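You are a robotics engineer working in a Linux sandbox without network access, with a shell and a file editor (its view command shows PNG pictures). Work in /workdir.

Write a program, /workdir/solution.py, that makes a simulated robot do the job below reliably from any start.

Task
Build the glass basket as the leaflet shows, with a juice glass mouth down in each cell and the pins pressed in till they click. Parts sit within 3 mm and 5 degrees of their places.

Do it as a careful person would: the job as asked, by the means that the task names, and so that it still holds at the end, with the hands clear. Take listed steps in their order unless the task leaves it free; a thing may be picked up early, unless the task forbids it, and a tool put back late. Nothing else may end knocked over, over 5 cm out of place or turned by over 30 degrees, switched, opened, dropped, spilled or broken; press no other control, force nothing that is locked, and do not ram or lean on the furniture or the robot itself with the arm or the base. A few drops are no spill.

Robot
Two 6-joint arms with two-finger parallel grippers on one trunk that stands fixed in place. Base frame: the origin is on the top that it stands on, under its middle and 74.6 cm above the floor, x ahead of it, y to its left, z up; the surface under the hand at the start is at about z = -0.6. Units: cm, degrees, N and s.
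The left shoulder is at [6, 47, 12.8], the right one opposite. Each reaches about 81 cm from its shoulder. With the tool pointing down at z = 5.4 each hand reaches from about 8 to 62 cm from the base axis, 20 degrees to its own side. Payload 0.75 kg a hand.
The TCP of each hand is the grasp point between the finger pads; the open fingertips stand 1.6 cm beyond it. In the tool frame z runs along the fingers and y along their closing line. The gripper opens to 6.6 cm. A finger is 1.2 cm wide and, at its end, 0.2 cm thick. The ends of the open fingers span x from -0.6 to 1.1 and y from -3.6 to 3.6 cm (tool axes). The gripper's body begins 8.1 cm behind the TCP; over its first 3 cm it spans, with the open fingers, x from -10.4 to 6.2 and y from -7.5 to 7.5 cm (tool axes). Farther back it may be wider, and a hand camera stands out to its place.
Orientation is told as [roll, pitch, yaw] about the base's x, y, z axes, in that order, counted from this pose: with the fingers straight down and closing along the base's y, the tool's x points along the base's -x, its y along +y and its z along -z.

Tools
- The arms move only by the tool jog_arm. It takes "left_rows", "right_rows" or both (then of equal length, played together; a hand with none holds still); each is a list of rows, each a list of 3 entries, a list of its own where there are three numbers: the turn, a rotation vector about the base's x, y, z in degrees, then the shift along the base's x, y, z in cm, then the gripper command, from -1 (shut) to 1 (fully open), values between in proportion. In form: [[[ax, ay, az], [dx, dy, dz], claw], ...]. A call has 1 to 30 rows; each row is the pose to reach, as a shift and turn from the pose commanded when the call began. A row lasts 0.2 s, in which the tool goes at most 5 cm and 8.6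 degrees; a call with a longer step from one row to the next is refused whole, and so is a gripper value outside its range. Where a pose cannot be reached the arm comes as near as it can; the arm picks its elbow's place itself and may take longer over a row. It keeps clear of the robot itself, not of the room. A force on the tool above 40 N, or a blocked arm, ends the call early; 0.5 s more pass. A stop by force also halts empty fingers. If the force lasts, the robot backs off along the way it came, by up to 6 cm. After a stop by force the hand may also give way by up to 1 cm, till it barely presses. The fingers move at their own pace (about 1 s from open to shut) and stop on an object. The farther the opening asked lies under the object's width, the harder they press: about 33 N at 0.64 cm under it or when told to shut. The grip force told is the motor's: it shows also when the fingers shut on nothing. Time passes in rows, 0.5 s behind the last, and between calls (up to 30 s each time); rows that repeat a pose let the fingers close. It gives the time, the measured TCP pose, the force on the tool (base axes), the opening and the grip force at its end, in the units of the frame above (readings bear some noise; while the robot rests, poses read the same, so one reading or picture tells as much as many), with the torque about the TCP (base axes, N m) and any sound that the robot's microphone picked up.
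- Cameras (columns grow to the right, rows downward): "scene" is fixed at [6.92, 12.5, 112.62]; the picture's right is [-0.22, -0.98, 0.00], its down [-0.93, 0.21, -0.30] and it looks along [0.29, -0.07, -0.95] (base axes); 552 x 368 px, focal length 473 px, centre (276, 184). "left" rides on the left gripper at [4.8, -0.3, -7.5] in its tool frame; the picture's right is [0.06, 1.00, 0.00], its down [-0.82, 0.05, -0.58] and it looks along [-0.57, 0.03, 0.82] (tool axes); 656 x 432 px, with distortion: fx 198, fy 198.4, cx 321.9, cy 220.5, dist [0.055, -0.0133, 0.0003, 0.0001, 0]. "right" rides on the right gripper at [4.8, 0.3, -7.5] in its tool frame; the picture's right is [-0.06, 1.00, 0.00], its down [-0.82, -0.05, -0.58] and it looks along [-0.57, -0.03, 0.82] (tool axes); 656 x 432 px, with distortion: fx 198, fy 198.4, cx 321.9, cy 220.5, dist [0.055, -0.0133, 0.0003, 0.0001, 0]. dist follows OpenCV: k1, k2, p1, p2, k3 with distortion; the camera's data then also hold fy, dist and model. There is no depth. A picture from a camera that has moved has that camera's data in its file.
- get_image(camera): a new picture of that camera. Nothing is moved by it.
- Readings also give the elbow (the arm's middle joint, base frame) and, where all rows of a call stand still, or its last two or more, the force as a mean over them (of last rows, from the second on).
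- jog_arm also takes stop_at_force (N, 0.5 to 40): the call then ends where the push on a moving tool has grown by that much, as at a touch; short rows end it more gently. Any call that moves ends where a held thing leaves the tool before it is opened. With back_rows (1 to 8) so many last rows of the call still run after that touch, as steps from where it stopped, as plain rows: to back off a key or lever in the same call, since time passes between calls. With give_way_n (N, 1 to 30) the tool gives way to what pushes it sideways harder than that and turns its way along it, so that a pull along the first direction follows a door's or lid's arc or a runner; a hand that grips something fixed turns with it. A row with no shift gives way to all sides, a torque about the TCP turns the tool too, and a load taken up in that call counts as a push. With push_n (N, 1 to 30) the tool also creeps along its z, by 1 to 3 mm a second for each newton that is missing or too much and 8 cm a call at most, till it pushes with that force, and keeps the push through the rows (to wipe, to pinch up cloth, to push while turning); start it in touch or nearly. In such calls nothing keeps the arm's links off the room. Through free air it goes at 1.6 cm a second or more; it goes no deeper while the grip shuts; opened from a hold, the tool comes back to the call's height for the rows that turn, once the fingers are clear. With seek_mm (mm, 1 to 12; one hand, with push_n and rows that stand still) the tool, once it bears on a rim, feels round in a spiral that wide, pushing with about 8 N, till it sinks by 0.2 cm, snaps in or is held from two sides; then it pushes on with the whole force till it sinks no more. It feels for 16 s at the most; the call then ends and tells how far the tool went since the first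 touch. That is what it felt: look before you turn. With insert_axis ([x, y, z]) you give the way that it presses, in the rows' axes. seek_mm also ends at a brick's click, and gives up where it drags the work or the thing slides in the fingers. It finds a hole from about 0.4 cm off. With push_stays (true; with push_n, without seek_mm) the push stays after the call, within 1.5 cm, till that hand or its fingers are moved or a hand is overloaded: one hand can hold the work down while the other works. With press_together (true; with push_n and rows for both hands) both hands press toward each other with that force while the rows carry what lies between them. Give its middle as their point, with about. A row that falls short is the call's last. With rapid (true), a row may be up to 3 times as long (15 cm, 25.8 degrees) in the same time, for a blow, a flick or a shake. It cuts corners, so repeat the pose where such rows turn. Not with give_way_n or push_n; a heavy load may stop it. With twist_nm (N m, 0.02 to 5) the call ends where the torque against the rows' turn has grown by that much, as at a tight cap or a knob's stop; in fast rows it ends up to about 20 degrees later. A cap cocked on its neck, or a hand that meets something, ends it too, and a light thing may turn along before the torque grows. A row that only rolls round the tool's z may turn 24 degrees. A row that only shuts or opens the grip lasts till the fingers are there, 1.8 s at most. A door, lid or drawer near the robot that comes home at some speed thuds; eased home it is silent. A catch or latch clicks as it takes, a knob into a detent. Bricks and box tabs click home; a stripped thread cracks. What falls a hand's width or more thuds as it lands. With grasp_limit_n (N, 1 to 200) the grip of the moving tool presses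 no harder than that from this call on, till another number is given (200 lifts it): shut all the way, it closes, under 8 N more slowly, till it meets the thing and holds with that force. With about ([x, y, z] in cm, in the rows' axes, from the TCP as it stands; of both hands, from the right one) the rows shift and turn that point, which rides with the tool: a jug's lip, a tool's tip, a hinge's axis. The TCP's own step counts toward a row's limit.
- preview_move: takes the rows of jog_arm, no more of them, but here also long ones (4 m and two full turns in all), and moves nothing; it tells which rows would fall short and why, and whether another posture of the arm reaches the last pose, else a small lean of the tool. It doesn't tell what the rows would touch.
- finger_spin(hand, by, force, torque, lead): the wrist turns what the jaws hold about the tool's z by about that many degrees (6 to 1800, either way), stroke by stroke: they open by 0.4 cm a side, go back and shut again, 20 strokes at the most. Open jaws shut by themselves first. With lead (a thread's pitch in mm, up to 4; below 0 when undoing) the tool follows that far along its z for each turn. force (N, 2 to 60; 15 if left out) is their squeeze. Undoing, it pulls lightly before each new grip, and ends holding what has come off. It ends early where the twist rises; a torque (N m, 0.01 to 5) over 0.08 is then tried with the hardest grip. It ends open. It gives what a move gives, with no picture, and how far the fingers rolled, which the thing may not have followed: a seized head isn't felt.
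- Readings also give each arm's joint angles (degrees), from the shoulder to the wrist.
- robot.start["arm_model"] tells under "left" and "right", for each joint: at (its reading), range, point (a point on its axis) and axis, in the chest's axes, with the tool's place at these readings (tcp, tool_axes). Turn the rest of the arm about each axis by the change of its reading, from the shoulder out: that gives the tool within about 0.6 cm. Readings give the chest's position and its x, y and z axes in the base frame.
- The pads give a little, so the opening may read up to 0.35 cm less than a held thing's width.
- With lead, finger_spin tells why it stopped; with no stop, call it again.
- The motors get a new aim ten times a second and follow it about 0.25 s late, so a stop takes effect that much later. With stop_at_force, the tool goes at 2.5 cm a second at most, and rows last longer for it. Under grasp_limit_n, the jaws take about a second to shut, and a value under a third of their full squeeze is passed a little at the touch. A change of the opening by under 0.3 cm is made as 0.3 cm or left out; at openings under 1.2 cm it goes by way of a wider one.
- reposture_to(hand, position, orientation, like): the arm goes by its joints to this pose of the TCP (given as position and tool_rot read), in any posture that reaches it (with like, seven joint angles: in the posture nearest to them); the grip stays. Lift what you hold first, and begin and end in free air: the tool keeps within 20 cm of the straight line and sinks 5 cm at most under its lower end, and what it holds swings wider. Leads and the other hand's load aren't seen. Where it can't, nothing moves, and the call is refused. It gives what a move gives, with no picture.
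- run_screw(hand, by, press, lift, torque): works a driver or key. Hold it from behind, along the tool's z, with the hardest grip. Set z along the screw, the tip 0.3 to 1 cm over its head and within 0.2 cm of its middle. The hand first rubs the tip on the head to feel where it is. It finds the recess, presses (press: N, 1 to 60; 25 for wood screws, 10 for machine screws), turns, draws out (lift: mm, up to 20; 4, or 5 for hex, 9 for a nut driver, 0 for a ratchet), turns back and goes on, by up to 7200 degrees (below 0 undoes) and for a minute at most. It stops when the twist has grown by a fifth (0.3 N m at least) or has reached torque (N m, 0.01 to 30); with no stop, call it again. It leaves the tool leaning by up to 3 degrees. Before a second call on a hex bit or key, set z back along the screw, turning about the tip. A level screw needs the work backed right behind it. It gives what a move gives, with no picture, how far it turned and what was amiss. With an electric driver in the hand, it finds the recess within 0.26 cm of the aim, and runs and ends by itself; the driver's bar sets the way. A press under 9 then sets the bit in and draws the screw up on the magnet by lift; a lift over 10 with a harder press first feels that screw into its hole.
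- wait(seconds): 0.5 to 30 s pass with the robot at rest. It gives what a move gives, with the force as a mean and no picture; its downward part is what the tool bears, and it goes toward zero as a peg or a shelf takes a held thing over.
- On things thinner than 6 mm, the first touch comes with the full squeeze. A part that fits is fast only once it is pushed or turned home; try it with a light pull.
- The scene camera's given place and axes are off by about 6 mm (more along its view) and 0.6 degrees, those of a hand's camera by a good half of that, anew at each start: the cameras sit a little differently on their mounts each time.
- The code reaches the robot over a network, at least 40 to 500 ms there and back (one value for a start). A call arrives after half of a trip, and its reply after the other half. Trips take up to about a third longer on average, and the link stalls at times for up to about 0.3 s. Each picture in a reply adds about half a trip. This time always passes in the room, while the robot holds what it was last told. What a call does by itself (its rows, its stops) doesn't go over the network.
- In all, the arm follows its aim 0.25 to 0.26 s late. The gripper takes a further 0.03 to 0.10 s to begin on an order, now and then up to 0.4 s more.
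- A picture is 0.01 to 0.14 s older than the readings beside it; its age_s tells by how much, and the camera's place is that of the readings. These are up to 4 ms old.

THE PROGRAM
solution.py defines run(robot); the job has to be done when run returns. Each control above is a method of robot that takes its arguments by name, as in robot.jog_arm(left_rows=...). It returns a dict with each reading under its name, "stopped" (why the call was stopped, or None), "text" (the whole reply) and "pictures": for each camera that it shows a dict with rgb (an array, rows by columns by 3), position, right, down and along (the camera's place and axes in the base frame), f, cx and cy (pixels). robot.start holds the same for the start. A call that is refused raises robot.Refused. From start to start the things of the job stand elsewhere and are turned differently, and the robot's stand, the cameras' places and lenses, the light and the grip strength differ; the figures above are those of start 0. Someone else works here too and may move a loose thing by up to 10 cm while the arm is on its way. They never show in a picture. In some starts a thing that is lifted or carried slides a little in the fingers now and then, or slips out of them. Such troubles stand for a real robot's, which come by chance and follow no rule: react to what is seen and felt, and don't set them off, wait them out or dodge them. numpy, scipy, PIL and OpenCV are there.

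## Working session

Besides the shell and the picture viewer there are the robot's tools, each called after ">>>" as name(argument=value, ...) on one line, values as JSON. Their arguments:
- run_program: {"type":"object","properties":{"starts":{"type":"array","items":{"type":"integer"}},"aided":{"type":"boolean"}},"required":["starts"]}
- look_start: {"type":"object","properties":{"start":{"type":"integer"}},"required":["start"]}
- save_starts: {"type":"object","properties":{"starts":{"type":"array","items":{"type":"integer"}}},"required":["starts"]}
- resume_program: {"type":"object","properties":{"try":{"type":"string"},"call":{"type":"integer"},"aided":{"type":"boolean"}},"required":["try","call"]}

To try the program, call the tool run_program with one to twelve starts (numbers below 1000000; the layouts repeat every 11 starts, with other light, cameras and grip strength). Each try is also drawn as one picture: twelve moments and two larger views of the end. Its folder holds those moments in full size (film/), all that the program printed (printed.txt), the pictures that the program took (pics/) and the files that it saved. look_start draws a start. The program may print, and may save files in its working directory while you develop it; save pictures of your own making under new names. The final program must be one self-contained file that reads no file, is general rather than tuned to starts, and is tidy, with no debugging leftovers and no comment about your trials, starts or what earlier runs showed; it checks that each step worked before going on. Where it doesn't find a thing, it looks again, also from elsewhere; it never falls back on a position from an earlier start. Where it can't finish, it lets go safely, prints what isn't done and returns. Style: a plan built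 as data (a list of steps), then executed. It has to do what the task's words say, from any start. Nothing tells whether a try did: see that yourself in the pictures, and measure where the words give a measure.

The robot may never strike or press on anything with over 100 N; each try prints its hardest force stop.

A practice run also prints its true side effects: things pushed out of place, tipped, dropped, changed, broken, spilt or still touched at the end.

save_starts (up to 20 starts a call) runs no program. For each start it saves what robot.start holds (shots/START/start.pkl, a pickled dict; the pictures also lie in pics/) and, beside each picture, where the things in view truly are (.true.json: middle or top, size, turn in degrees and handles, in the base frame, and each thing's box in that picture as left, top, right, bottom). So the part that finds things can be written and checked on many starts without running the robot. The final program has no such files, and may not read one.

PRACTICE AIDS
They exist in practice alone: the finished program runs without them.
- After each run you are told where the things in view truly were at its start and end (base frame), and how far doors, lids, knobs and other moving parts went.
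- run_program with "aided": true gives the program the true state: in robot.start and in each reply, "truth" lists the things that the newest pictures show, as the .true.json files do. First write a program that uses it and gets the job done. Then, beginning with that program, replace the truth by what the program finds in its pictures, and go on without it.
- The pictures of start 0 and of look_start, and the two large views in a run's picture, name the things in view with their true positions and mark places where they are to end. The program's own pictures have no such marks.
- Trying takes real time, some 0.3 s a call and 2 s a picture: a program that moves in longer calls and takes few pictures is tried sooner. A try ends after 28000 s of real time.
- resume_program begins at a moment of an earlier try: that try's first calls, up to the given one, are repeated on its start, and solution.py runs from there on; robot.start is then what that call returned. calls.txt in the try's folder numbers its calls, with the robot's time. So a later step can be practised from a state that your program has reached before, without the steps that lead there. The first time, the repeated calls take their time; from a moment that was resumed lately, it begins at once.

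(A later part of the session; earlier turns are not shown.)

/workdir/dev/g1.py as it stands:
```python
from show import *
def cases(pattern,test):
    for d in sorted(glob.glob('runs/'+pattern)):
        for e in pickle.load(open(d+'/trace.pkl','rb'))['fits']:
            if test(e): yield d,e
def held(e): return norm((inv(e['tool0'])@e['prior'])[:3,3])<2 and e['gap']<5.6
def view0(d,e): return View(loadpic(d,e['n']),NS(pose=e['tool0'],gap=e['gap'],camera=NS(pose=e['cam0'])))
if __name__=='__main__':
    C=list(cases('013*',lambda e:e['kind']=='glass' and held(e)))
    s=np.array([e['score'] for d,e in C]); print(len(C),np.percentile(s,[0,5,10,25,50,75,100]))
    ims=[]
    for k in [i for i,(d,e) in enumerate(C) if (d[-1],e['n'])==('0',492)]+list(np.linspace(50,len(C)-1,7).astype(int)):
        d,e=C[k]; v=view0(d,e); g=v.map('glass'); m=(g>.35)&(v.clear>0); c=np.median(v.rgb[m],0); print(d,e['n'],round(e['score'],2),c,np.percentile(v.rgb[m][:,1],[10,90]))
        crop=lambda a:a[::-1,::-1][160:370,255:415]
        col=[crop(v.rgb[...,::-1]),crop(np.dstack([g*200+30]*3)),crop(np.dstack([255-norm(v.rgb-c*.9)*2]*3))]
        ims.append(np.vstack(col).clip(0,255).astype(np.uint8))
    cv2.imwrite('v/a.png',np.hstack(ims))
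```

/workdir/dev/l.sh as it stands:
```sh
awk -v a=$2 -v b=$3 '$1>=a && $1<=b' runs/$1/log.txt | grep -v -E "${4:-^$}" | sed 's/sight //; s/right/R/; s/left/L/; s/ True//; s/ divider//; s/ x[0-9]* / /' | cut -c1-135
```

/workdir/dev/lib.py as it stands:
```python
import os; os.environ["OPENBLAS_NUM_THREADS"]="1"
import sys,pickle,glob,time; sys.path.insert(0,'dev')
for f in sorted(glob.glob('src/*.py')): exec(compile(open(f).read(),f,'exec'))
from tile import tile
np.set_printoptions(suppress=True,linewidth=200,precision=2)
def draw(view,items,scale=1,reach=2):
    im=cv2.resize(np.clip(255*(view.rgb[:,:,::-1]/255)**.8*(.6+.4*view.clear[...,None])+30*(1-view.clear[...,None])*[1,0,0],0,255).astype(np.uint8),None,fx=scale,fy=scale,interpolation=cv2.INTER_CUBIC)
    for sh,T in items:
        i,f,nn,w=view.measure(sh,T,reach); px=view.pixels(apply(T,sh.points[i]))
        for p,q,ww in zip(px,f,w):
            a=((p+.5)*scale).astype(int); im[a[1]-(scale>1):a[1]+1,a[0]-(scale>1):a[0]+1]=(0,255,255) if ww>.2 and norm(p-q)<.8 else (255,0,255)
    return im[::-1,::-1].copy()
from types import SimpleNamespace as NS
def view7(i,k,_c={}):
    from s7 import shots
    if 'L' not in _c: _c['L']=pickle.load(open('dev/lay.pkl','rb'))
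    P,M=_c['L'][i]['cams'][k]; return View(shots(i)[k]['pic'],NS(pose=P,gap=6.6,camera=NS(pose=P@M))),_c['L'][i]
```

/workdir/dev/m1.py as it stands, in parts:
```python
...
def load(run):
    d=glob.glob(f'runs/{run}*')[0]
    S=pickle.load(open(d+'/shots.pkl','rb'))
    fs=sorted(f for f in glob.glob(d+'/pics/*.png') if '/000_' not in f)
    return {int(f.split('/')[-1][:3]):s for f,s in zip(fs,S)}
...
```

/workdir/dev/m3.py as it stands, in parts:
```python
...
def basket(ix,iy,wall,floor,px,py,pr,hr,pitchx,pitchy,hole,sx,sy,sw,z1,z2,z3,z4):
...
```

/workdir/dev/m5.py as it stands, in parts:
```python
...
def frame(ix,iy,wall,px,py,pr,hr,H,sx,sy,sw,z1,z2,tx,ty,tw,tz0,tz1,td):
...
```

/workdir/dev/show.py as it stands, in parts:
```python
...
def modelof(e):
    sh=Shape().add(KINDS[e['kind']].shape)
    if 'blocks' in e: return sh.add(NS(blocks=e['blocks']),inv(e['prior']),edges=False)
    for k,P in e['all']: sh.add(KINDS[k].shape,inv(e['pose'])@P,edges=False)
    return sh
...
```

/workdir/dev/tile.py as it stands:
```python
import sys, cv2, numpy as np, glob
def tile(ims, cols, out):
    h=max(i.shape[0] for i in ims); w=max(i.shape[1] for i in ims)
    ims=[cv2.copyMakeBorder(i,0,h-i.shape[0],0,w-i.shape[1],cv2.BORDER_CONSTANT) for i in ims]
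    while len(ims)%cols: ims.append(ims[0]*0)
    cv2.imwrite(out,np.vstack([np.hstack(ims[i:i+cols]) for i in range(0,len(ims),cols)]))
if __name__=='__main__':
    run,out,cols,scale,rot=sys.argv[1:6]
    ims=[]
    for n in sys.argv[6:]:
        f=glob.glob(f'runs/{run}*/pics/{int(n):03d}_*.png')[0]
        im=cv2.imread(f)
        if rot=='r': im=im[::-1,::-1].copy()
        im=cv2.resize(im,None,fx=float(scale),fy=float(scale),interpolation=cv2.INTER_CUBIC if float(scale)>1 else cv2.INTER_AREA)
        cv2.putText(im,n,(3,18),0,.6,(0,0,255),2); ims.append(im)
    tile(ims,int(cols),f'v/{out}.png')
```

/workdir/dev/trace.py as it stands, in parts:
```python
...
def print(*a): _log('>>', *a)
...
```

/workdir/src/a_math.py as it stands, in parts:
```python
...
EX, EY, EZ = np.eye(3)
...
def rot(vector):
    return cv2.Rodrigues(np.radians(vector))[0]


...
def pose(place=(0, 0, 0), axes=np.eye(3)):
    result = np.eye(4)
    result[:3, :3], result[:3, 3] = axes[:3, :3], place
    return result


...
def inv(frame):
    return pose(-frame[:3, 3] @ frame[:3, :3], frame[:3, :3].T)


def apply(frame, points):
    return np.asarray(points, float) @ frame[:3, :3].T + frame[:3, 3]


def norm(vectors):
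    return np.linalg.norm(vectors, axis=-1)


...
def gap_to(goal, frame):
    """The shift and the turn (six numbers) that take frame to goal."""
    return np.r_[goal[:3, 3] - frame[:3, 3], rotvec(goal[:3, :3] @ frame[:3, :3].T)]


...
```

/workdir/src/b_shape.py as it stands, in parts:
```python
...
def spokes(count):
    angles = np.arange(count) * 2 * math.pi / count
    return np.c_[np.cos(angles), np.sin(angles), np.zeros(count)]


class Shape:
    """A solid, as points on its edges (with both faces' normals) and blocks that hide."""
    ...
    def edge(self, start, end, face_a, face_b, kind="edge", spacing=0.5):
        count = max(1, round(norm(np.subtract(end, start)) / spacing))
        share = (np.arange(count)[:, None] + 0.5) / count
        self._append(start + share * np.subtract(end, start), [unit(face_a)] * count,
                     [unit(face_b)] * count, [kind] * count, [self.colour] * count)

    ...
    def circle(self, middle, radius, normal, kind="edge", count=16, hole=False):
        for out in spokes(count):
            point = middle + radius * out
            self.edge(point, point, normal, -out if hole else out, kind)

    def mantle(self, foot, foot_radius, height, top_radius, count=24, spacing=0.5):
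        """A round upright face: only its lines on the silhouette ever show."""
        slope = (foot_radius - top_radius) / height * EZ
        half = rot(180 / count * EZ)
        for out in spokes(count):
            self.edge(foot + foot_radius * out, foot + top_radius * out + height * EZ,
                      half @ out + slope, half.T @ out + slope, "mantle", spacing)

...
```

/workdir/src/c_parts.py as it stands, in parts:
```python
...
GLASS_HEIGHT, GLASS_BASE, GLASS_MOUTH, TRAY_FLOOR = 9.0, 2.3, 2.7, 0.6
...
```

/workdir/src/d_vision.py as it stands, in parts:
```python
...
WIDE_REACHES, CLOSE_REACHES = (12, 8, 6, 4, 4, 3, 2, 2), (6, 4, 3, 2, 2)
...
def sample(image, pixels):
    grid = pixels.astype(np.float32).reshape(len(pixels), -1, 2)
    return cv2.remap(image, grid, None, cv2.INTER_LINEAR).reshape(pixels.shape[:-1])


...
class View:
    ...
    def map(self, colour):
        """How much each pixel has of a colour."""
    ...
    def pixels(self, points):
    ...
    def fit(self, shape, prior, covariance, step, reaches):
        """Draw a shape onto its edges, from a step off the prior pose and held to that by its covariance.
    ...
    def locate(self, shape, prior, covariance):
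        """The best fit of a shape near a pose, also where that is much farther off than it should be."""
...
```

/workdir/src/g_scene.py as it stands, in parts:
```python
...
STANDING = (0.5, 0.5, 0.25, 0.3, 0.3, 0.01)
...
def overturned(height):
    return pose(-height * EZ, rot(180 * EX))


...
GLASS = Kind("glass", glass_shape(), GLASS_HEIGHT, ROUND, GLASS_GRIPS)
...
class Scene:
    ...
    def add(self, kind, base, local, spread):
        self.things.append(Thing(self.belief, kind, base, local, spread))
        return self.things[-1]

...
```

View /workdir/v/b.png

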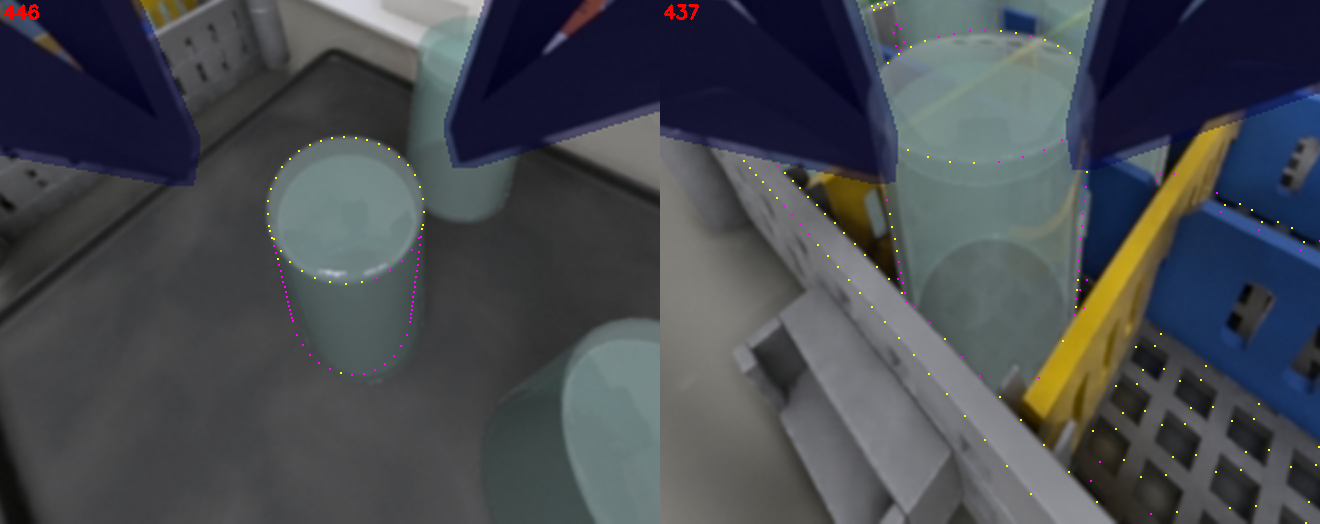

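View /workdir/v/a.png

```text
The path /workdir/v/a.png does not exist. Please provide a valid path.
```

```bash
cd /workdir && python3 dev/show.py 014_start13 2 1 r206 r208 && cp v/a.png v/b.png; python3 dev/show.py 014_start14 2 1 r305 r314 && python3 -c "
import cv2,numpy as np
cv2.imwrite('v/a.png',np.vstack([cv2.imread('v/b.png'),cv2.imread('v/a.png')]))"
```

```text
(no output)
```

View /workdir/v/a.png

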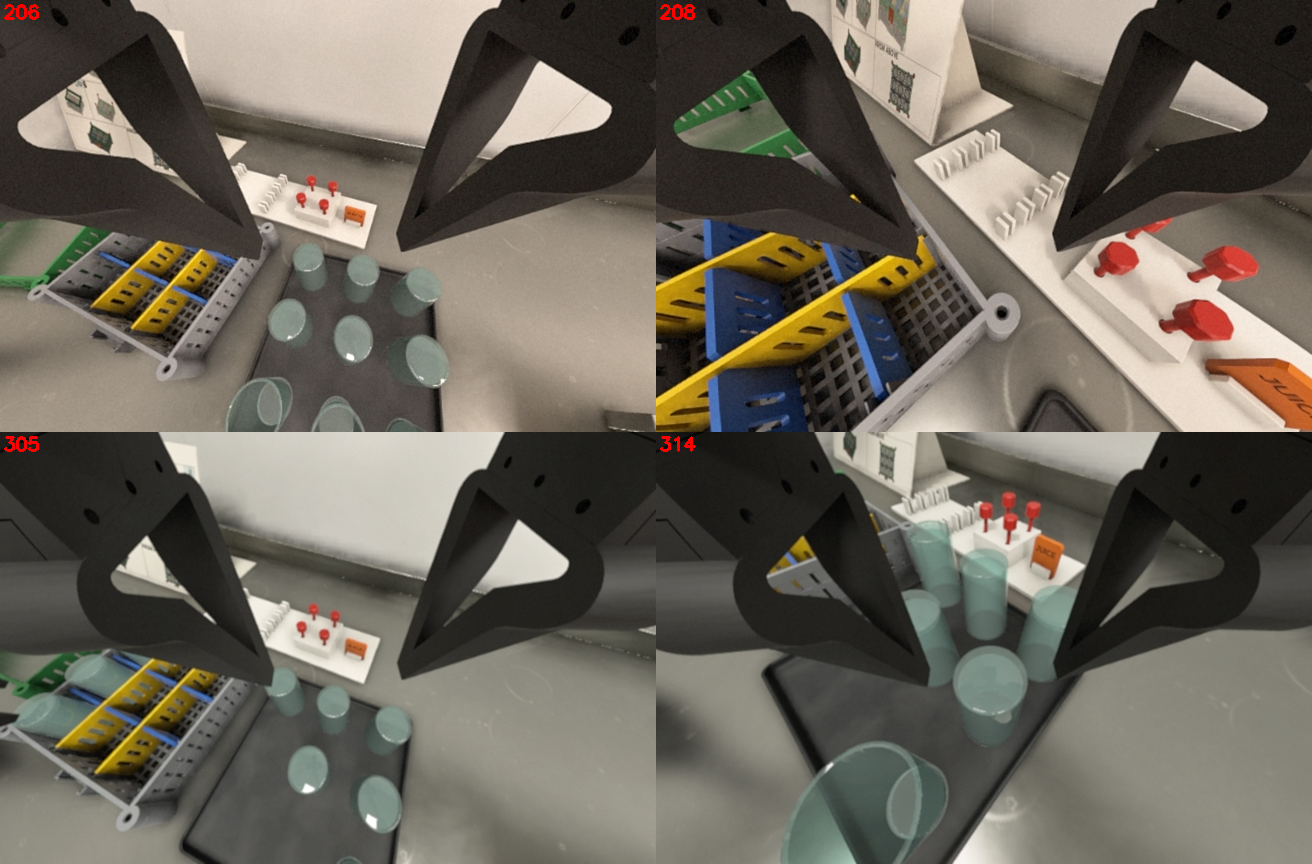

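```bash
cd /workdir && cat dev/lib.py | head -30 && cat > dev/g6.py <<'E'
from g1 import *
import lib
def through():
    shape = Shape("glass"); mouth = -GLASS_HEIGHT * EZ
    for out in spokes(36):
        shape.edge(GLASS_BASE*out, GLASS_BASE*out, EZ+.01*out, .01*out-EZ, "base")
    shape.circle(mouth, GLASS_MOUTH, -EZ, "mouth", 36)
    shape.mantle(mouth, GLASS_MOUTH, GLASS_HEIGHT, GLASS_BASE, 36)
    return shape
def tray(e):
    if e['kind']!='glass' or held(e) or 'prior' not in e: return False
    B=[P for k,P in e['all'] if k=='basket'][0]; l=inv(B)@e['prior']
    return l[1,3]<-14 and abs(e['prior'][2,2])>.9
if __name__=='__main__':
    C=[(d,e) for p in ('013*','014*') for d,e in cases(p,tray)]
    ims=[]
    for d,n in (('014_start14',305),('014_start14',314),('014_start13',206),('014_start11',None),('014_start12',None),('014_start17',None)):
        e=[e for dd,e in C if dd.endswith(d) and (n is None or e['n']>=n)][0]
        v=view0('runs/'+d,e); g=v.map('glass')
        r,gg,b=np.moveaxis(v.rgb,-1,0)/130
        tint = np.maximum(1.5 * (gg + b) - 3 * r - 4 * np.maximum(np.abs(gg - b) - 0.1, 0), -0.1) / np.sqrt(gg + 0.1)
        crop=lambda a:a[::-1,::-1][200:432,230:450]
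        ims.append(np.vstack([crop(v.rgb[...,::-1]),crop(np.dstack([g*250+150]*3)),crop(np.dstack([tint*250+30]*3))]).clip(0,255).astype(np.uint8))
    cv2.imwrite('v/a.png',np.hstack(ims)); print(len(C))
E
python3 dev/g6.py
```

```text
import os; os.environ["OPENBLAS_NUM_THREADS"]="1"
import sys,pickle,glob,time; sys.path.insert(0,'dev')
for f in sorted(glob.glob('src/*.py')): exec(compile(open(f).read(),f,'exec'))
from tile import tile
np.set_printoptions(suppress=True,linewidth=200,precision=2)
def draw(view,items,scale=1,reach=2):
    im=cv2.resize(np.clip(255*(view.rgb[:,:,::-1]/255)**.8*(.6+.4*view.clear[...,None])+30*(1-view.clear[...,None])*[1,0,0],0,255).astype(np.uint8),None,fx=scale,fy=scale,interpolation=cv2.INTER_CUBIC)
    for sh,T in items:
        i,f,nn,w=view.measure(sh,T,reach); px=view.pixels(apply(T,sh.points[i]))
        for p,q,ww in zip(px,f,w):
            a=((p+.5)*scale).astype(int); im[a[1]-(scale>1):a[1]+1,a[0]-(scale>1):a[0]+1]=(0,255,255) if ww>.2 and norm(p-q)<.8 else (255,0,255)
    return im[::-1,::-1].copy()
from types import SimpleNamespace as NS
def view7(i,k,_c={}):
    from s7 import shots
    if 'L' not in _c: _c['L']=pickle.load(open('dev/lay.pkl','rb'))
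    P,M=_c['L'][i]['cams'][k]; return View(shots(i)[k]['pic'],NS(pose=P,gap=6.6,camera=NS(pose=P@M))),_c['L'][i]
557
```

View /workdir/v/a.png

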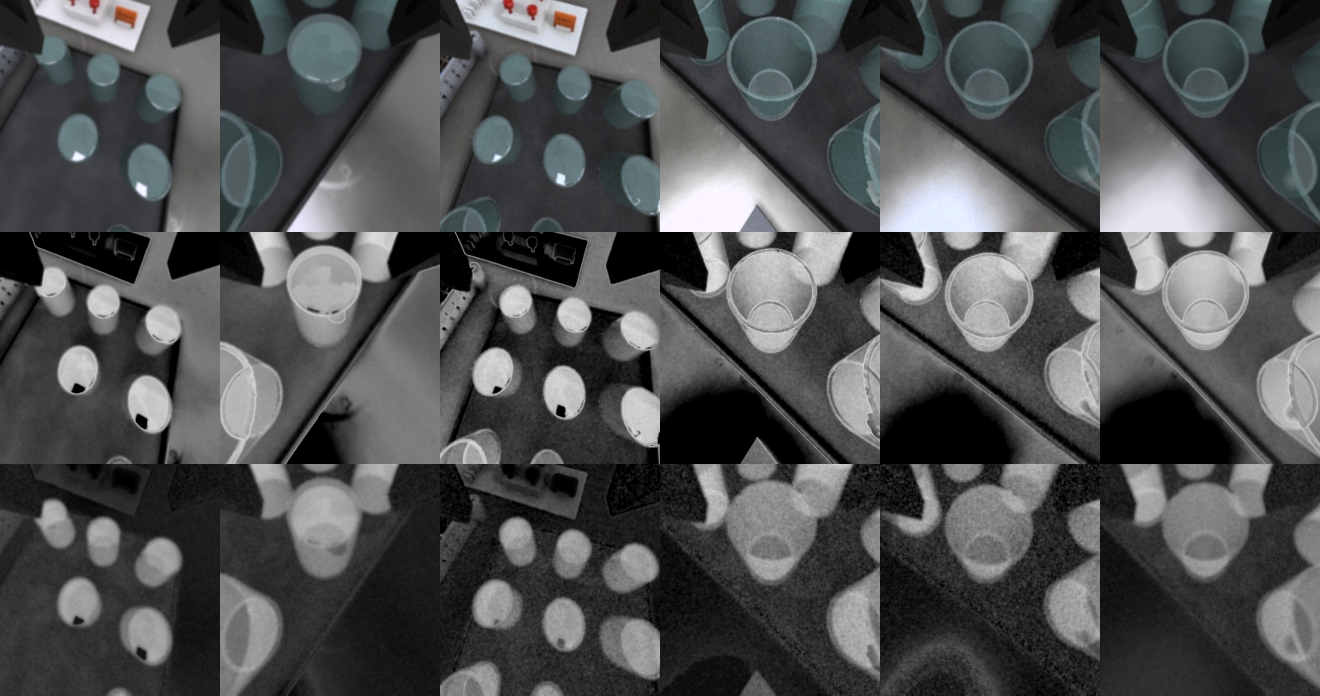

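```bash
cd /workdir && cat > dev/g7.py <<'E'
from g6 import *
def tint(r,g,b): return np.maximum(1.5 * (g + b) - 3 * r - 4 * np.maximum(np.abs(g - b) - 0.1, 0), -0.1) / np.sqrt(g + 0.1)
def model2(e,frame,var):
    sh=Shape().add(GLASS.shape)
    if var=='thru':
        sh.blocks=sh.blocks[:0]
        if frame[2,2]<0:
            s=Shape('white')
            for out in spokes(24): s.edge(2.1*out-.9*EZ,2.1*out-.9*EZ,EZ+.01*out,.01*out-EZ,'floor')
            sh.add(s)
    return sh.add(NS(blocks=e['blocks']),inv(frame),edges=False)
C=[(d,e) for p in ('013*','014*') for d,e in cases(p,tray)]
C=[(d,e) for d,e in C if not (d.endswith('start13') and e['prior'][0,3]>42) and not(d.endswith('start14') and e['n']>305)][::2]
out=[]
for d,e in C:
    P=pose(e['prior'][:3,3],rot(180*(e['prior'][2,2]<0)*EX)); Q=P@overturned(9); row=[P[2,2]<0,e['cam0'][2,3]>28]
    for var in ('new','tint','thru'):
        v=view0(d,e)
        if var!='new': v.maps['glass']=tint(*(np.moveaxis(v.rgb,-1,0)/130))
        f=[v.locate(model2(e,F,var),F,np.diag(STANDING)**2) for F in (P,Q)]
        row+=[f[0].score,f[1].score]
    pts=apply(f[0].pose,np.vstack([1.5*spokes(8)-z*EZ for z in (1,4.5,8)])); px=v.pixels(pts); ok=sample(v.clear,px)>.9
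    row+=[f[0].count,np.percentile(np.append(sample(v.maps['glass'],px)[ok],1),20)]
    out.append(row)
o=np.array(out,float); pickle.dump((C,o),open('dev/g7.pkl','wb'))
o=o[o[:,8]>40]
for up in (0,1):
  for far in (0,1):
    s=o[(o[:,0]==up)&(o[:,1]==far)]; print('up',up,'far',far,len(s),'inside',np.percentile(s[:,9],[0,5,25,50]))
    for k,var in enumerate(('new','tint','thru')): print('  ',var,np.percentile(s[:,2+2*k],[0,5,25,50]),'margin',np.percentile(s[:,2+2*k]-s[:,3+2*k],[0,5,25,50]))
E
time python3 dev/g7.py
```

```text
up 0 far 0 29 inside [-0.01  0.13  0.36  0.38]
   new [0.05 0.38 0.78 0.8 ] margin [0.01 0.21 0.43 0.48]
   tint [0.05 0.29 0.71 0.79] margin [0.   0.12 0.38 0.47]
   thru [0.05 0.29 0.71 0.79] margin [0.01 0.16 0.46 0.54]
up 0 far 1 186 inside [-0.1   0.36  0.4   0.42]
   new [0.04 0.52 0.72 0.78] margin [-0.09  0.15  0.3   0.36]
   tint [0.04 0.77 0.84 0.88] margin [0.   0.27 0.35 0.42]
   thru [0.04 0.77 0.84 0.88] margin [0.   0.4  0.48 0.54]
up 1 far 0 18 inside [0.25 0.25 0.27 0.31]
   new [0.85 0.92 0.95 0.96] margin [0.12 0.52 0.64 0.67]
   tint [0.59 0.6  0.7  0.77] margin [0.19 0.25 0.37 0.49]
   thru [0.57 0.58 0.64 0.69] margin [0.07 0.16 0.35 0.45]
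up 1 far 1 12 inside [0.31 0.32 0.35 0.37]
   new [0.87 0.88 0.9  0.93] margin [0.28 0.34 0.43 0.57]
   tint [0.7  0.71 0.74 0.78] margin [0.16 0.23 0.38 0.42]
   thru [0.36 0.46 0.65 0.71] margin [-0.21  0.02  0.24  0.35]
real	2m30.051s
user	2m25.040s
sys	0m4.643s
```

```bash
cd /workdir && cat > dev/g8.py <<'E'
from g6 import *
def parts(r,g,b):
    tint = np.maximum(1.5 * (g + b) - 3 * r - 4 * np.maximum(np.abs(g - b) - 0.1, 0), -0.1) / np.sqrt(g + 0.1)
    level = float(np.median(np.append(g[(tint > 0.35) & (g > 0.43)], 0.9)))
    return tint,np.sqrt((r - 0.79 * level) ** 2 + (g - level) ** 2 + (b - level) ** 2)
C,o=pickle.load(open('dev/g7.pkl','rb'))
sets={'downfar':[c for c,r in zip(C,o) if r[8]>40 and r[9]>.2 and not r[0] and r[1]][::3],
 'downnear':[c for c,r in zip(C,o) if r[8]>40 and r[9]>.2 and not r[0] and not r[1]],
 'up':[c for c,r in zip(C,o) if r[8]>40 and r[9]>.2 and r[0]],
 'held':[c for p in ('013*','014*') for c in cases(p,lambda e:e['kind']=='glass' and held(e))][::5],
 'placed':[c for p in ('013*','014*') for c in cases(p,lambda e:e['kind']=='glass' and not held(e) and not tray(e) and norm((e['prior']-e['tool0'])[:3,3])<8 and e['prior'][2,3]<12)][::2]}
V=[(.5,.6),(.8,.5),(1,.5),(1,.3),(1.3,.3)]
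for name,S in sets.items():
    R=[]
    for d,e in S:
        v=view0(d,e); t,dist=parts(*(np.moveaxis(v.rgb,-1,0)/130)); sh=modelof(e); row=[]
        for a,b in V:
            v.maps['glass']=a*t-b*dist; row.append(v.fit(sh,e['prior'],e['doubt'],gap_to(e['pose'],e['prior']),CLOSE_REACHES).score)
        R.append(row)
    R=np.array(R); print(name,len(S),*[f'{V[k]}{np.percentile(R[:,k],[0,10,50])}' for k in range(len(V))])
E
time python3 dev/g8.py
```

```text
downfar 61 (0.5, 0.6)[0.5  0.65 0.77] (0.8, 0.5)[0.67 0.72 0.83] (1, 0.5)[0.72 0.75 0.85] (1, 0.3)[0.75 0.79 0.87] (1.3, 0.3)[0.75 0.81 0.87]
downnear 27 (0.5, 0.6)[0.69 0.76 0.81] (0.8, 0.5)[0.76 0.8  0.85] (1, 0.5)[0.77 0.81 0.86] (1, 0.3)[0.77 0.8  0.86] (1.3, 0.3)[0.78 0.8  0.86]
up 30 (0.5, 0.6)[0.85 0.9  0.95] (0.8, 0.5)[0.84 0.92 0.95] (1, 0.5)[0.84 0.92 0.95] (1, 0.3)[0.84 0.88 0.93] (1.3, 0.3)[0.84 0.86 0.92]
held 74 (0.5, 0.6)[0.24 0.41 0.72] (0.8, 0.5)[0.25 0.38 0.69] (1, 0.5)[0.26 0.38 0.68] (1, 0.3)[0.17 0.33 0.63] (1.3, 0.3)[0.16 0.34 0.61]
placed 53 (0.5, 0.6)[0.31 0.63 0.81] (0.8, 0.5)[0.3  0.59 0.8 ] (1, 0.5)[0.33 0.59 0.79] (1, 0.3)[0.34 0.54 0.75] (1.3, 0.3)[0.34 0.53 0.73]
real	0m16.567s
user	0m16.033s
sys	0m0.236s
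```

```bash
cd /workdir
sh dev/l.sh 014_start11 18 56 'basket' | head -60;  sh dev/l.sh 014_start11 92 110 'basket' | head -30
```

```text
18 R pic18 rack 0.75 n511 [-.13 -.03 -.24 -.49 -.04 .45] at [49.6 -1.14 -.53]
18 R pic18 long 0.92 n105 [-.02 -.04 -0 .25 -1.94 .11] at [49.6 -1.18 5.86]
19 grip R 1.6 1.64 0.0 moved [.08 .03 .06 .41 -0 .2]
20 slide R [49.6 -1.65 8.24] off [-0 .06 -.04 .05 .03 .09] F [11.9 8.6 -1] gap 1.64
21 slide R [49.6 -1.65 4.84] off [-.08 .01 .06 .13 -.11 .33] F [-.3 .2 1.6] gap 1.64
22 grip R 0 0.32 33.5 moved [-.07 -.02 -.25 -.21 .33 -.19]
23 slide R [49.5 -1.66 8.05] off [-.03 -.06 -.22 -.18 .21 -.07] F [1.1 1.4 -4.4] gap 0.32
24 travel R [35.9 -2.01 13] off [.18 .13 .18 -.29 -.05 0] q [51 22 83 22 50 -44]
26 L pic25 long 0.75 n161 [.01 -.12 .03 -.13 .5 .23] at [36.2 -1.55 14.3]
27 slide R [35.9 -1.82 11.5] off [.03 .03 .14 .3 .03 -.18] F [.4 .5 2.3] gap 0.32
29 L pic28 long 0.77 n160 [-.02 -.08 -.08 -1.22 -.14 .32] at [36 -1.53 12.7]
30 slide R [35.9 -1.7 10.9] off [.02 -.09 -.02 -.25 .15 -.27] F [.2 .6 2.6] gap 0.32
31 slide R [35.9 -1.7 10.9] off [-.01 .01 -.11 .05 .04 -.01] F [.5 .6 1.5] gap 0.32
32 slide R [35.9 -1.7 9.92] off [.22 -.07 .19 .24 -.3 -.12] F [.9 .2 3.3] gap 0.32
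33 slide R [35.9 -1.69 8.89] off [.31 -.06 .43 .45 -.31 -.51] F [.2 -.6 4.9] gap 0.32
35 L pic34 long 0.76 n152 [-.02 -.31 -.02 3.01 .24 .7] at [36.3 -1.82 10.5]
35 -- riding long 0.87 [.14 -.63 .19 3.41 -.08 -.15]
36 slide R [36.3 -1.76 12.9] off [-.04 .01 .03 .06 .07 .14] F [0 .9 -4.3] gap 0.32
38 L pic37 long 0.80 n161 [-.01 .06 .03 .67 -.3 -.11] at [36.2 -1.74 14.1]
39 slide R [36.1 -1.29 11.5] off [-.01 0 .01 -.08 -.15 0] F [-5 -6.5 -.9] gap 0.32
41 L pic40 long 0.79 n157 [-.03 -0 -.13 -.28 -.25 .04] at [36.1 -1.19 12.5]
42 slide R [36.1 -1.28 11] off [.09 .03 .03 -.03 -.3 .08] F [1.1 0 2.1] gap 0.32
43 slide R [36.1 -1.28 11] off [.07 -.02 -.04 -.12 -.2 .03] F [-.1 1.3 1.7] gap 0.32
44 slide R [36.1 -1.28 10] off [.13 -.08 .1 .13 .05 -.11] F [.5 -.7 3.9] gap 0.32
45 slide R [36.1 -1.28 8.98] off [.2 -.12 .38 .42 -.06 -.46] F [.6 -2 4.5] gap 0.32
47 L pic46 long 0.76 n150 [-.03 -.37 -.12 3.19 .37 .58] at [36.3 -1.69 10.3]
47 -- riding long 0.68 [.09 -.78 -.02 3.56 .35 -.05]
48 slide R [36.2 -.69 8.51] off [.16 -.12 .28 .35 .15 -.15] F [-5.1 -8.6 .7] gap 0.32
49 slide R [36.2 -.69 7.68] off [.19 -.03 .59 .86 .1 -.24] F [-2.7 -5.7 7] gap 0.32
50 slide R [36.2 -.68 6.86] off [.26 .12 1.34 1.49 -.59 -.05] F [-.6 -2.4 13.3] gap 0.32
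52 L pic51 long 0.81 n148 [-.09 -.55 -.09 7.48 -1.2 .28] at [36.4 -1.38 9.05]
52 -- riding long 5.31 [-.07 -1.24 3.48 8.96 -1.73 -.13]
53 slide R [36.5 -.57 13.1] off [-.12 .02 -.06 .04 .62 -.09] F [.1 .3 -3.8] gap 0.32
55 L pic54 long 0.80 n165 [-.01 .33 .15 1.94 -.49 -1] at [36.2 -1 14]
56 slide R [36.7 -.07 13] off [-.08 .04 .01 .44 .19 .16] F [-5.9 -8 -2.3] gap 0.32
92 travel R [52.6 -2.67 9.83] off [.21 -.24 .1 .08 -.34 -.28] q [37 51 39 24 69 -58]
93 R pic93 rack 0.62 n452 [.03 -.03 -.04 -.01 -.09 .03] at [49.6 -1.03 -.65]
93 R pic93 long 0.85 n108 [-.02 .07 -0 .38 -4.02 .24] at [52.6 -.95 5.74]
94 grip R 1.6 1.6 0.0 moved [.12 .07 .05 .32 -.42 -.06]
95 slide R [52.6 -2.61 8.1] off [-.06 .08 -.09 -.15 .19 -.11] F [12.9 9.8 -.9] gap 1.6
96 slide R [52.6 -2.61 5.07] off [-.19 .13 -.02 .09 .14 .25] F [1.9 1.3 2.7] gap 1.6
97 slide R [52.6 -2.61 5.07] off [.13 -.09 -.03 -.08 -.22 .04] F [-8.7 -7 .5] gap 1.6
98 slide R [52.6 -2.61 5.07] off [.17 .06 .04 .31 -.19 -.26] F [3.7 3.2 1.4] gap 1.6
99 slide R [52.6 -2.61 5.07] off [-.16 -.28 -.45 -.77 .76 -.04] F [4.7 3.9 -1.8] gap 1.6
100 slide R [52.6 -2.61 5.07] off [.09 .06 .22 .53 -.25 -.01] F [.6 -.1 -4.4] gap 1.6
101 grip R 0 0.36 33.1 moved [-.31 .33 .01 .12 .68 -.79]
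102 slide R [52.4 -2.22 8.7] off [-.58 .03 -1.88 -1.35 1.79 .03] F [5.1 4.5 -9.7] gap 0.32
103 !! stopped in row 7 (R hand): the force on the tool passed its limit at 40 N (the readings are from after the stop); the commanded 
103 ?? TROUBLE stopped in row 7 (R hand): the force on the tool passed its limit at 40 N (the readings are from after the stop); the co
103 >> Trouble with 'set in the front long': stopped in row 7 (R hand): the force on the tool passed its limit at 40 N (the readings ar
104 grip R 0 0.28 33.1 moved [.01 .02 -.05 -0 .09 .05]
106 travel R [30 -.2 13.7] off [1.07 .47 1.84 2.08 -1.87 -.93] q [58 17 87 20 46 -38]
108 L pic107 long 0.94 n157 [.02 .25 -.01 -.95 .82 .65] at [31.2 1.8 15.9]
109 slide R [30 -.38 13.6] off [.36 .16 .5 .62 -.91 -.41] F [4.9 6.6 -.3] gap 0.28
110 slide R [30 -.38 12.2] off [.02 -.02 .24 .51 -.12 -.31] F [1.1 .2 2.7] gap 0.28
```

```bash
cd /workdir && sh dev/l.sh 014_start12 615 682 | grep -v -E "^6(4[7-9]|5|6[0-8])" | head -70
```

```text
615 grip R 3.56 3.55 0.0 moved [0 .06 -.01 -.09 .03 .22]
616 slide R [59.9 -14.8 8.84] off [-.13 -.04 -.31 -.33 .49 .32] F [-.7 -1.8 2.1] gap 3.55
617 slide R [59.9 -14.8 8.84] off [.01 .04 -.03 -.1 .13 .16] F [-4.1 -4.6 1.5] gap 3.55
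618 slide R [59.9 -14.8 7.07] off [.02 .08 .09 .22 .09 .22] F [1.4 2.1 4] gap 3.55
619 grip R 0 1.92 28.0 moved [-.04 -.14 -.18 -.07 .12 -.48]
620 slide R [59.9 -14.8 11.2] off [-.03 -.02 -.24 -.15 .45 -.35] F [.8 .7 -3.7] gap 1.92
621 travel R [42.1 18.3 19.8] off [-.17 -.03 -.11 -.57 .09 .2] q [58 49 43 27 23 -26]
622 L pic622 frame 0.85 n580 [0 0 0 0 -0 .01] at [33.9 5.26 10.5]
623 R pic623 frame False 0.00 n0 [0 0 0 0 0 0] at [33.9 5.26 10.5]
623 R pic623 pin 0.89 n42 [.02 0 .02 1.39 .14 .44] at [42.2 18.9 19.8]
623 L pic622 pin 0.45 n52 [.14 .28 .04 -.4 .26 .54] at [42.3 19.1 19.8]
624 slide R [42 18 18.3] off [.07 -.07 -.28 -.16 -.24 -.04] F [10 11.7 -1.1] gap 1.92
625 L pic625 frame 0.86 n561 [0 0 0 -0 0 .01] at [33.9 5.26 10.5]
626 R pic626 frame False 0.57 n41 [-.07 .05 .01 .04 .12 .02] at [33.9 5.26 10.5]
626 R pic626 pin 0.93 n43 [-.01 -.01 -0 -.22 .06 -.09] at [42.4 18.8 18.2]
626 L pic625 pin 0.62 n54 [.03 .02 .01 .85 -.17 -.19] at [42.4 18.8 18.2]
627 slide R [41.9 18 17.8] off [-.1 -.04 .19 .08 -0 .03] F [-6 -7.1 .6] gap 1.92
628 slide R [41.9 18 17.8] off [-.11 -.01 -.2 -.16 .19 .24] F [-6.3 -9 .7] gap 1.92
629 slide R [41.9 18 17.8] off [.13 -.04 -.08 -.31 -.07 -.38] F [-7.7 -10 0] gap 1.92
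630 slide R [41.9 18 17.8] off [.02 .03 -.03 .28 -.07 -.16] F [9.5 13.2 -.1] gap 1.92
631 slide R [41.9 18 17] off [.01 .04 .45 .4 -.08 -.11] F [2.6 2.4 3] gap 1.92
632 slide R [41.9 18 16.2] off [.05 .17 1.19 1.47 -.51 -.21] F [2.4 2.5 7.8] gap 1.92
633 L pic633 frame 0.83 n524 [.02 .05 0 -0 0 .01] at [33.9 5.31 10.5]
634 R pic634 frame False 0.53 n54 [-.04 .07 .07 .02 .16 .06] at [33.9 5.31 10.5]
634 R pic634 pin 0.89 n43 [-.02 .01 .02 -.46 -.45 -.47] at [42.4 19.1 17.6]
634 L pic633 pin 0.69 n54 [.03 .02 .01 .7 -.08 -.22] at [42.4 19.1 17.6]
634 -- riding pin 2.56 [.03 .13 2.52 1.71 -1.04 -.92]
635 slide R [42 18.2 19.7] off [-.07 .08 .11 -.09 .01 .31] F [-.4 -.1 -4.2] gap 1.92
636 L pic636 frame 0.87 n579 [-.02 -.03 0 -0 .01 -.01] at [33.9 5.29 10.5]
637 R pic637 frame False 0.00 n0 [0 0 0 0 0 0] at [33.9 5.29 10.5]
637 R pic637 pin 0.92 n43 [-.02 0 -.01 -.76 .14 -.22] at [42.3 19.2 20]
637 L pic636 pin 0.53 n55 [.04 .04 .01 .34 .03 .16] at [42.4 19.2 20]
638 slide R [41.9 18 18.3] off [.04 -.03 -.01 -.14 0 -.09] F [3.7 4.7 -.7] gap 1.92
639 L pic639 frame 0.86 n569 [0 0 0 -0 0 .01] at [33.9 5.29 10.5]
640 R pic640 frame False 0.60 n38 [-.07 .04 .02 .08 .07 .02] at [33.9 5.29 10.5]
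640 R pic640 pin 0.90 n43 [-.02 .01 -0 -.53 -.01 -.24] at [42.4 18.9 18.5]
640 L pic639 pin 0.61 n54 [.01 -.04 0 .71 -.07 -.36] at [42.4 18.9 18.5]
641 slide R [41.9 18 17.7] off [.09 -.03 .08 .48 .06 -.01] F [.3 .5 1.3] gap 1.92
642 slide R [41.9 18 17.7] off [-.05 -.01 -.05 -.07 -.09 -.08] F [-3.4 -6.5 .3] gap 1.92
643 slide R [41.9 18 17] off [-.07 .08 .45 .73 -.18 .09] F [-.1 -.4 4.1] gap 1.92
644 slide R [42 18 16.2] off [-.09 .2 1.19 1.19 -.63 -.12] F [-2.1 -2.5 6.7] gap 1.92
645 L pic645 frame 0.85 n524 [.01 .02 0 -0 .01 -0] at [33.9 5.31 10.5]
646 R pic646 frame False 0.51 n56 [-.03 .05 .07 0 .16 .06] at [33.9 5.31 10.5]
646 R pic646 pin 0.81 n44 [-.03 .01 .04 -.11 -.55 -.5] at [42.2 19.1 17.6]
646 L pic645 pin 0.57 n55 [.03 .02 0 -.67 .42 1.44] at [42.3 19.2 17.6]
646 -- riding pin 2.55 [-.11 .19 2.53 .41 -.77 .82]
669 slide R [41.6 18.1 19.6] off [-.12 .07 -.11 -.15 .25 .07] F [.3 2.1 -4.1] gap 1.92
670 L pic670 frame 0.87 n576 [-.01 -.02 -0 0 0 -.02] at [33.9 5.3 10.5]
671 R pic671 frame False 0.00 n4 [0 0 0 0 0 0] at [33.9 5.3 10.5]
671 R pic671 pin 0.80 n43 [-.04 -.02 -.06 -3.92 1.81 -.39] at [42 19.1 19.6]
671 L pic670 pin 0.69 n54 [.08 .11 .07 2.69 -2.12 -7.48] at [42 19.2 19.7]
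672 slide R [42 18 19.6] off [.31 -.17 .17 .07 -.4 -.23] F [-7.9 -8.9 1] gap 1.92
673 slide R [42 18 18.2] off [.01 -.08 .33 .65 -.41 .16] F [1.1 .6 2.4] gap 1.92
674 L pic674 frame 0.87 n528 [-0 0 -0 0 .01 .02] at [33.9 5.3 10.5]
675 R pic675 frame False 0.68 n18 [-.07 .13 .07 .21 .02 .11] at [33.9 5.3 10.5]
675 R pic675 pin 0.76 n44 [-.01 .04 -.04 -2.84 1.55 .04] at [42.3 19 18.8]
675 L pic674 pin False 0.19 n53 [-.01 -.11 -.07 -2.7 1.31 4.24] at [42.3 19 18.8]
676 slide R [42 18 17.5] off [.01 .05 -.05 .01 -.08 -.07] F [-.5 -.8 .9] gap 1.92
677 slide R [42 18 16.8] off [.05 .06 .59 .57 -.36 -.12] F [1.1 .8 3.4] gap 1.92
678 slide R [42 18 16] off [-.09 .12 .25 .19 -.21 .14] F [2.3 3 1.8] gap 1.92
679 slide R [42 18 15.3] off [-.12 .13 .16 .2 -.28 .29] F [1.9 .2 1.5] gap 1.92
680 slide R [42 18 14.5] off [-.06 .11 .75 .93 -.3 .19] F [.1 -.5 5.3] gap 1.92
681 L pic681 frame 0.74 n409 [-.04 -.08 -0 .01 -0 .05] at [33.8 5.22 10.5]
682 R pic682 frame 0.62 n103 [.07 .15 .11 .24 .09 .28] at [33.8 5.26 10.5]
682 R pic682 pin 0.72 n34 [0 .01 -.04 -2.1 .1 .19] at [42.3 19.1 15.4]
682 L pic681 pin 0.77 n42 [.01 -.02 -.03 -1.77 .8 1.49] at [42.3 19.1 15.4]
682 -- riding pin 0.35 [-.04 .13 .29 -3.08 .8 1.54]
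```

```bash
cd /workdir && sh dev/l.sh 014_start11 755 835 'frame|travel|grip' | awk '{ if ($2=="slide") {print $1,$3,$4,$5,$6,"off",$8,$9,$10,"F",$15,$16,$17} else print }' | head -90
```

```text
755 R pic755 pin 0.70 n29 [-.06 -.03 .19 -.09 -.07 -0] at [42.9 -11.9 11.9]
755 L pic754 pin 0.97 n29 [.02 .01 -.05 -.05 -.02 0] at [43 -11.9 11.9]
755 ++ placed pin [-.04 -.02 .14 -.13 -.1 0]
755 == choose pin 4.0 R tip [0 0 0] tilt 0 skew 0 from [21.9 -10.3 15.2]
758 R pic758 pin 0.59 n34 [-.06 -.02 .05 .14 .27 0] at [21.9 -10.4 15.2]
758 L pic757 pin False 0.00 n0 [0 0 0 0 0 0] at [21.9 -10.4 15.2]
760 R [22 -10 17.6] off [-.25 -.19 -.08 F [.3 .6 3.3]
761 R [22 -10 17.6] off [0 -.08 -.06 F [-3.5 -5.1 -2.2]
762 R [22 -10 16.8] off [.02 -.04 .06 F [.6 .7 2]
763 R [22 -10 16.3] off [.05 -0 .22 F [.2 2.1 7.8]
764 R [22 -10 15.8] off [.09 .05 .39 F [1 3.7 12.2]
765 R [22 -10 15.3] off [.12 .04 .82 F [2.1 3 16.4]
766 R [22 -10 14.8] off [.17 .09 1.26 F [-.5 -.4 20.7]
767 R [22 -10 14.3] off [.18 .09 1.73 F [0 -2.6 28.5]
768 R [22 -10 13.8] off [.18 .02 1.97 F [-2.8 -4.4 25]
769 R [22 -10 13.3] off [.18 -.01 2.05 F [-2.7 -5.4 26.1]
770 R [22 -10 12.8] off [.13 .01 1.81 F [-2.4 -4.4 23.6]
771 R [22 -10 12.3] off [.14 .02 2.3 F [-3.4 -8 31.8]
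772 !! stopped in row 12 (R hand): the force on the tool passed its limit at 43 N (the readings are from after the stop); the commanded
772 ?? TROUBLE stopped in row 12 (R hand): the force on the tool passed its limit at 43 N (the readings are from after the stop); the c
772 >> Trouble with 'press home the front R pin': stopped in row 12 (right hand): the force on the tool passed its limit at 43 N (the r
774 R [22.1 -10.1 18.4] off [-.22 .1 .47 F [.9 1.3 -3.4]
779 == choose pin 4.0 R tip [0 0 0] tilt 0 skew 0 from [22 -10.3 15.2]
782 R pic782 pin 0.79 n29 [-.04 -.15 -2.69 -.02 -.18 -0] at [21.9 -10.5 12.5]
782 L pic781 pin False 0.00 n0 [0 0 0 0 0 0] at [21.9 -10.5 12.5]
784 R [22 -10.1 14.9] off [.03 -.33 .17 F [.7 .1 2.4]
785 R [22 -10.1 14.9] off [-.07 -.03 -.11 F [-2.1 -3.3 -1.2]
786 R [22 -10.1 14.1] off [-.14 -.06 .14 F [.9 1.8 2.1]
787 R [22 -10.1 13.6] off [-.21 -.05 .13 F [-.5 .7 3.4]
788 R [22 -10.1 13.1] off [-.23 -.01 .64 F [-1.5 -1.4 14.5]
789 R [22 -10.1 12.6] off [-.25 .02 1.1 F [-1.3 -3.7 20.9]
790 R [22 -10.1 12.1] off [-.28 .01 1.6 F [-3.4 -7.4 26.1]
791 R [22 -10.1 11.6] off [-.28 .05 2.1 F [-4.3 -9.9 32.9]
792 R [21.7 -10.1 18.7] off [-.01 .07 .09 F [1.3 1.3 -3.5]
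795 R pic795 pin 0.74 n29 [-.03 -.06 .26 .02 -.07 -0] at [21.9 -10.3 12.1]
795 L pic794 pin False 0.00 n0 [0 0 0 0 0 0] at [21.9 -10.3 12.1]
795 ++ placed pin [-.02 -.06 .26 .02 -.06 0]
795 ?? TROUBLE the pin has not clicked home
795 >> Trouble with 'press home the front R pin': the pin has not clicked home
799 == choose pin 4.0 R tip [0 0 0] tilt 0 skew 0 from [21.9 -10.3 12.1]
802 R pic802 pin 0.76 n29 [-.02 -.05 .12 .3 .08 -0] at [21.8 -10.4 12.2]
802 L pic801 pin False 0.00 n0 [0 0 0 0 0 0] at [21.8 -10.4 12.2]
804 R [22 -10 14.6] off [-.01 -.12 .13 F [.5 2.5 2.3]
805 R [22 -10 14.6] off [-.07 -.04 -.1 F [-2.8 -4 -1.8]
806 R [22 -10 13.8] off [-.1 .05 .09 F [.4 .5 3.9]
807 R [22 -10 13.3] off [-.12 .03 .46 F [-.5 -.1 14.8]
808 R [22 -10 12.8] off [-.13 .02 .96 F [-1.5 -2.1 18.5]
809 R [22 -10 12.3] off [-.13 .02 1.47 F [-1.7 -5.4 25.6]
810 R [22 -10 11.8] off [-.13 .01 1.97 F [-3.4 -8.6 34.8]
811 R [21.8 -10 18.7] off [.08 .04 .11 F [.6 .3 -3]
814 R pic814 pin 0.77 n29 [-.03 -.06 .28 .01 .08 0] at [21.9 -10.3 12.1]
814 L pic813 pin False 0.00 n0 [0 0 0 0 0 0] at [21.9 -10.3 12.1]
814 ++ placed pin [-.03 -.06 .28 0 .08 0]
814 ?? TROUBLE the pin has not clicked home
814 >> Trouble with 'press home the front R pin': the pin has not clicked home
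818 == choose pin 4.0 R tip [0 0 0] tilt 0 skew 0 from [21.9 -10.4 12.1]
821 R pic821 pin 0.75 n29 [-.01 -.05 .13 .28 -.01 -0] at [21.8 -10.4 12.2]
821 L pic820 pin False 0.00 n0 [0 0 0 0 0 0] at [21.8 -10.4 12.2]
823 R [22 -10 14.6] off [-.16 -.14 .12 F [.7 .9 2.6]
824 R [22 -10 14.6] off [-.06 .04 -.03 F [-1.4 -5.6 -2.1]
825 R [22 -10 13.8] off [-.07 -.02 .09 F [.3 .4 2.5]
826 R [22 -10 13.3] off [-.11 -.05 .43 F [.6 .2 14.4]
827 R [22 -10 12.8] off [-.12 -.06 .94 F [-.9 -2 18.7]
828 R [22 -10 12.3] off [-.13 -.08 1.43 F [-3.2 -4 26.5]
829 R [22 -10 11.8] off [-.14 -.08 1.94 F [-3.2 -7.6 33.7]
830 R [21.8 -10.1 18.7] off [.01 .02 .1 F [.8 0 -4.6]
833 R pic833 pin 0.76 n29 [-.02 -.07 .2 .08 .01 -0] at [21.9 -10.3 12]
833 L pic832 pin False 0.00 n0 [0 0 0 0 0 0] at [21.9 -10.3 12]
833 ++ placed pin [-.02 -.07 .2 .08 .02 0]
833 == choose pin 4.3 L tip [0 0 0] tilt 0 skew 0 from [44.7 12.2 15.1]
```

```bash
cd /workdir && ls runs/014_start11; sed -n '770,773p' runs/014_start11/calls.txt | cut -c1-400; for r in 014_start12 014_start17 013_start0 013_start4; do echo == $r; awk '/== choose pin/ && /tip \[0 0/ {on=1} /choose pin/ && !/-1\./ && !/ -\.[89]/ {on=1} /choose tag/ {on=0} on' runs/$r/log.txt | sed 's/[][]//g' | awk '$2=="=="{printf "\n%s tilt %s: ",$6,$12} $2=="slide" && $17>5 {printf "%.1f/%d ",$6-$10,$17} /snap/{printf "SNAP "} /placed/{printf "=> %s",$7}'; echo; done
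```

```text
calls.txt
film
film.png
log.txt
pics
printed.txt
solution.py
trace.pkl
770 1197.0 s jog_arm
771 1199.9 s jog_arm
772 1203.0 s jog_arm
773 1204.4 s jog_arm
== 014_start12

right tilt 16: 14.9/7 13.9/10 13.0/13 12.1/14 11.1/17 11.3/14 10.5/16 9.5/21 8.5/23 SNAP 8.4/21 => .14
right tilt 0: 16.0/6 15.3/7 14.5/17 13.9/14 13.4/13 12.9/14 11.9/23 SNAP 11.8/18 => .3
left tilt 0: 15.9/7 15.5/7 14.6/16 13.6/16 12.9/18 12.2/20 11.7/20 11.1/20 10.1/24 9.1/31 8.1/39 => .9
left tilt 0: 14.3/12 13.3/13 12.3/19 11.3/20 10.4/23 SNAP 10.1/21 => .08
left tilt 0: 16.6/5 16.0/8 15.2/16 14.4/17 13.6/18 13.0/21 12.4/22 11.7/31 SNAP 11.6/20 => .16
== 014_start17

right tilt 8: 15.2/6 14.2/13 13.5/14 12.5/18 12.6/15 11.7/22 10.7/18 SNAP 10.6/20 => .17
right tilt 0: 16.3/6 15.4/15 14.5/18 13.9/17 13.5/17 13.0/19 12.0/29 SNAP 11.9/20 => .26
left tilt 0: 16.6/6 16.0/9 15.1/11 14.2/18 13.6/15 13.1/16 12.5/16 12.0/16 SNAP 11.5/17 => .14
left tilt 0: 16.3/7 15.6/10 14.7/18 13.8/24 13.5/17 13.0/18 12.2/25 11.2/34 => .97
left tilt 0: 14.3/6 13.3/18 12.4/18 12.0/20 SNAP 11.2/22 => .12
== 013_start0

== 013_start4
```

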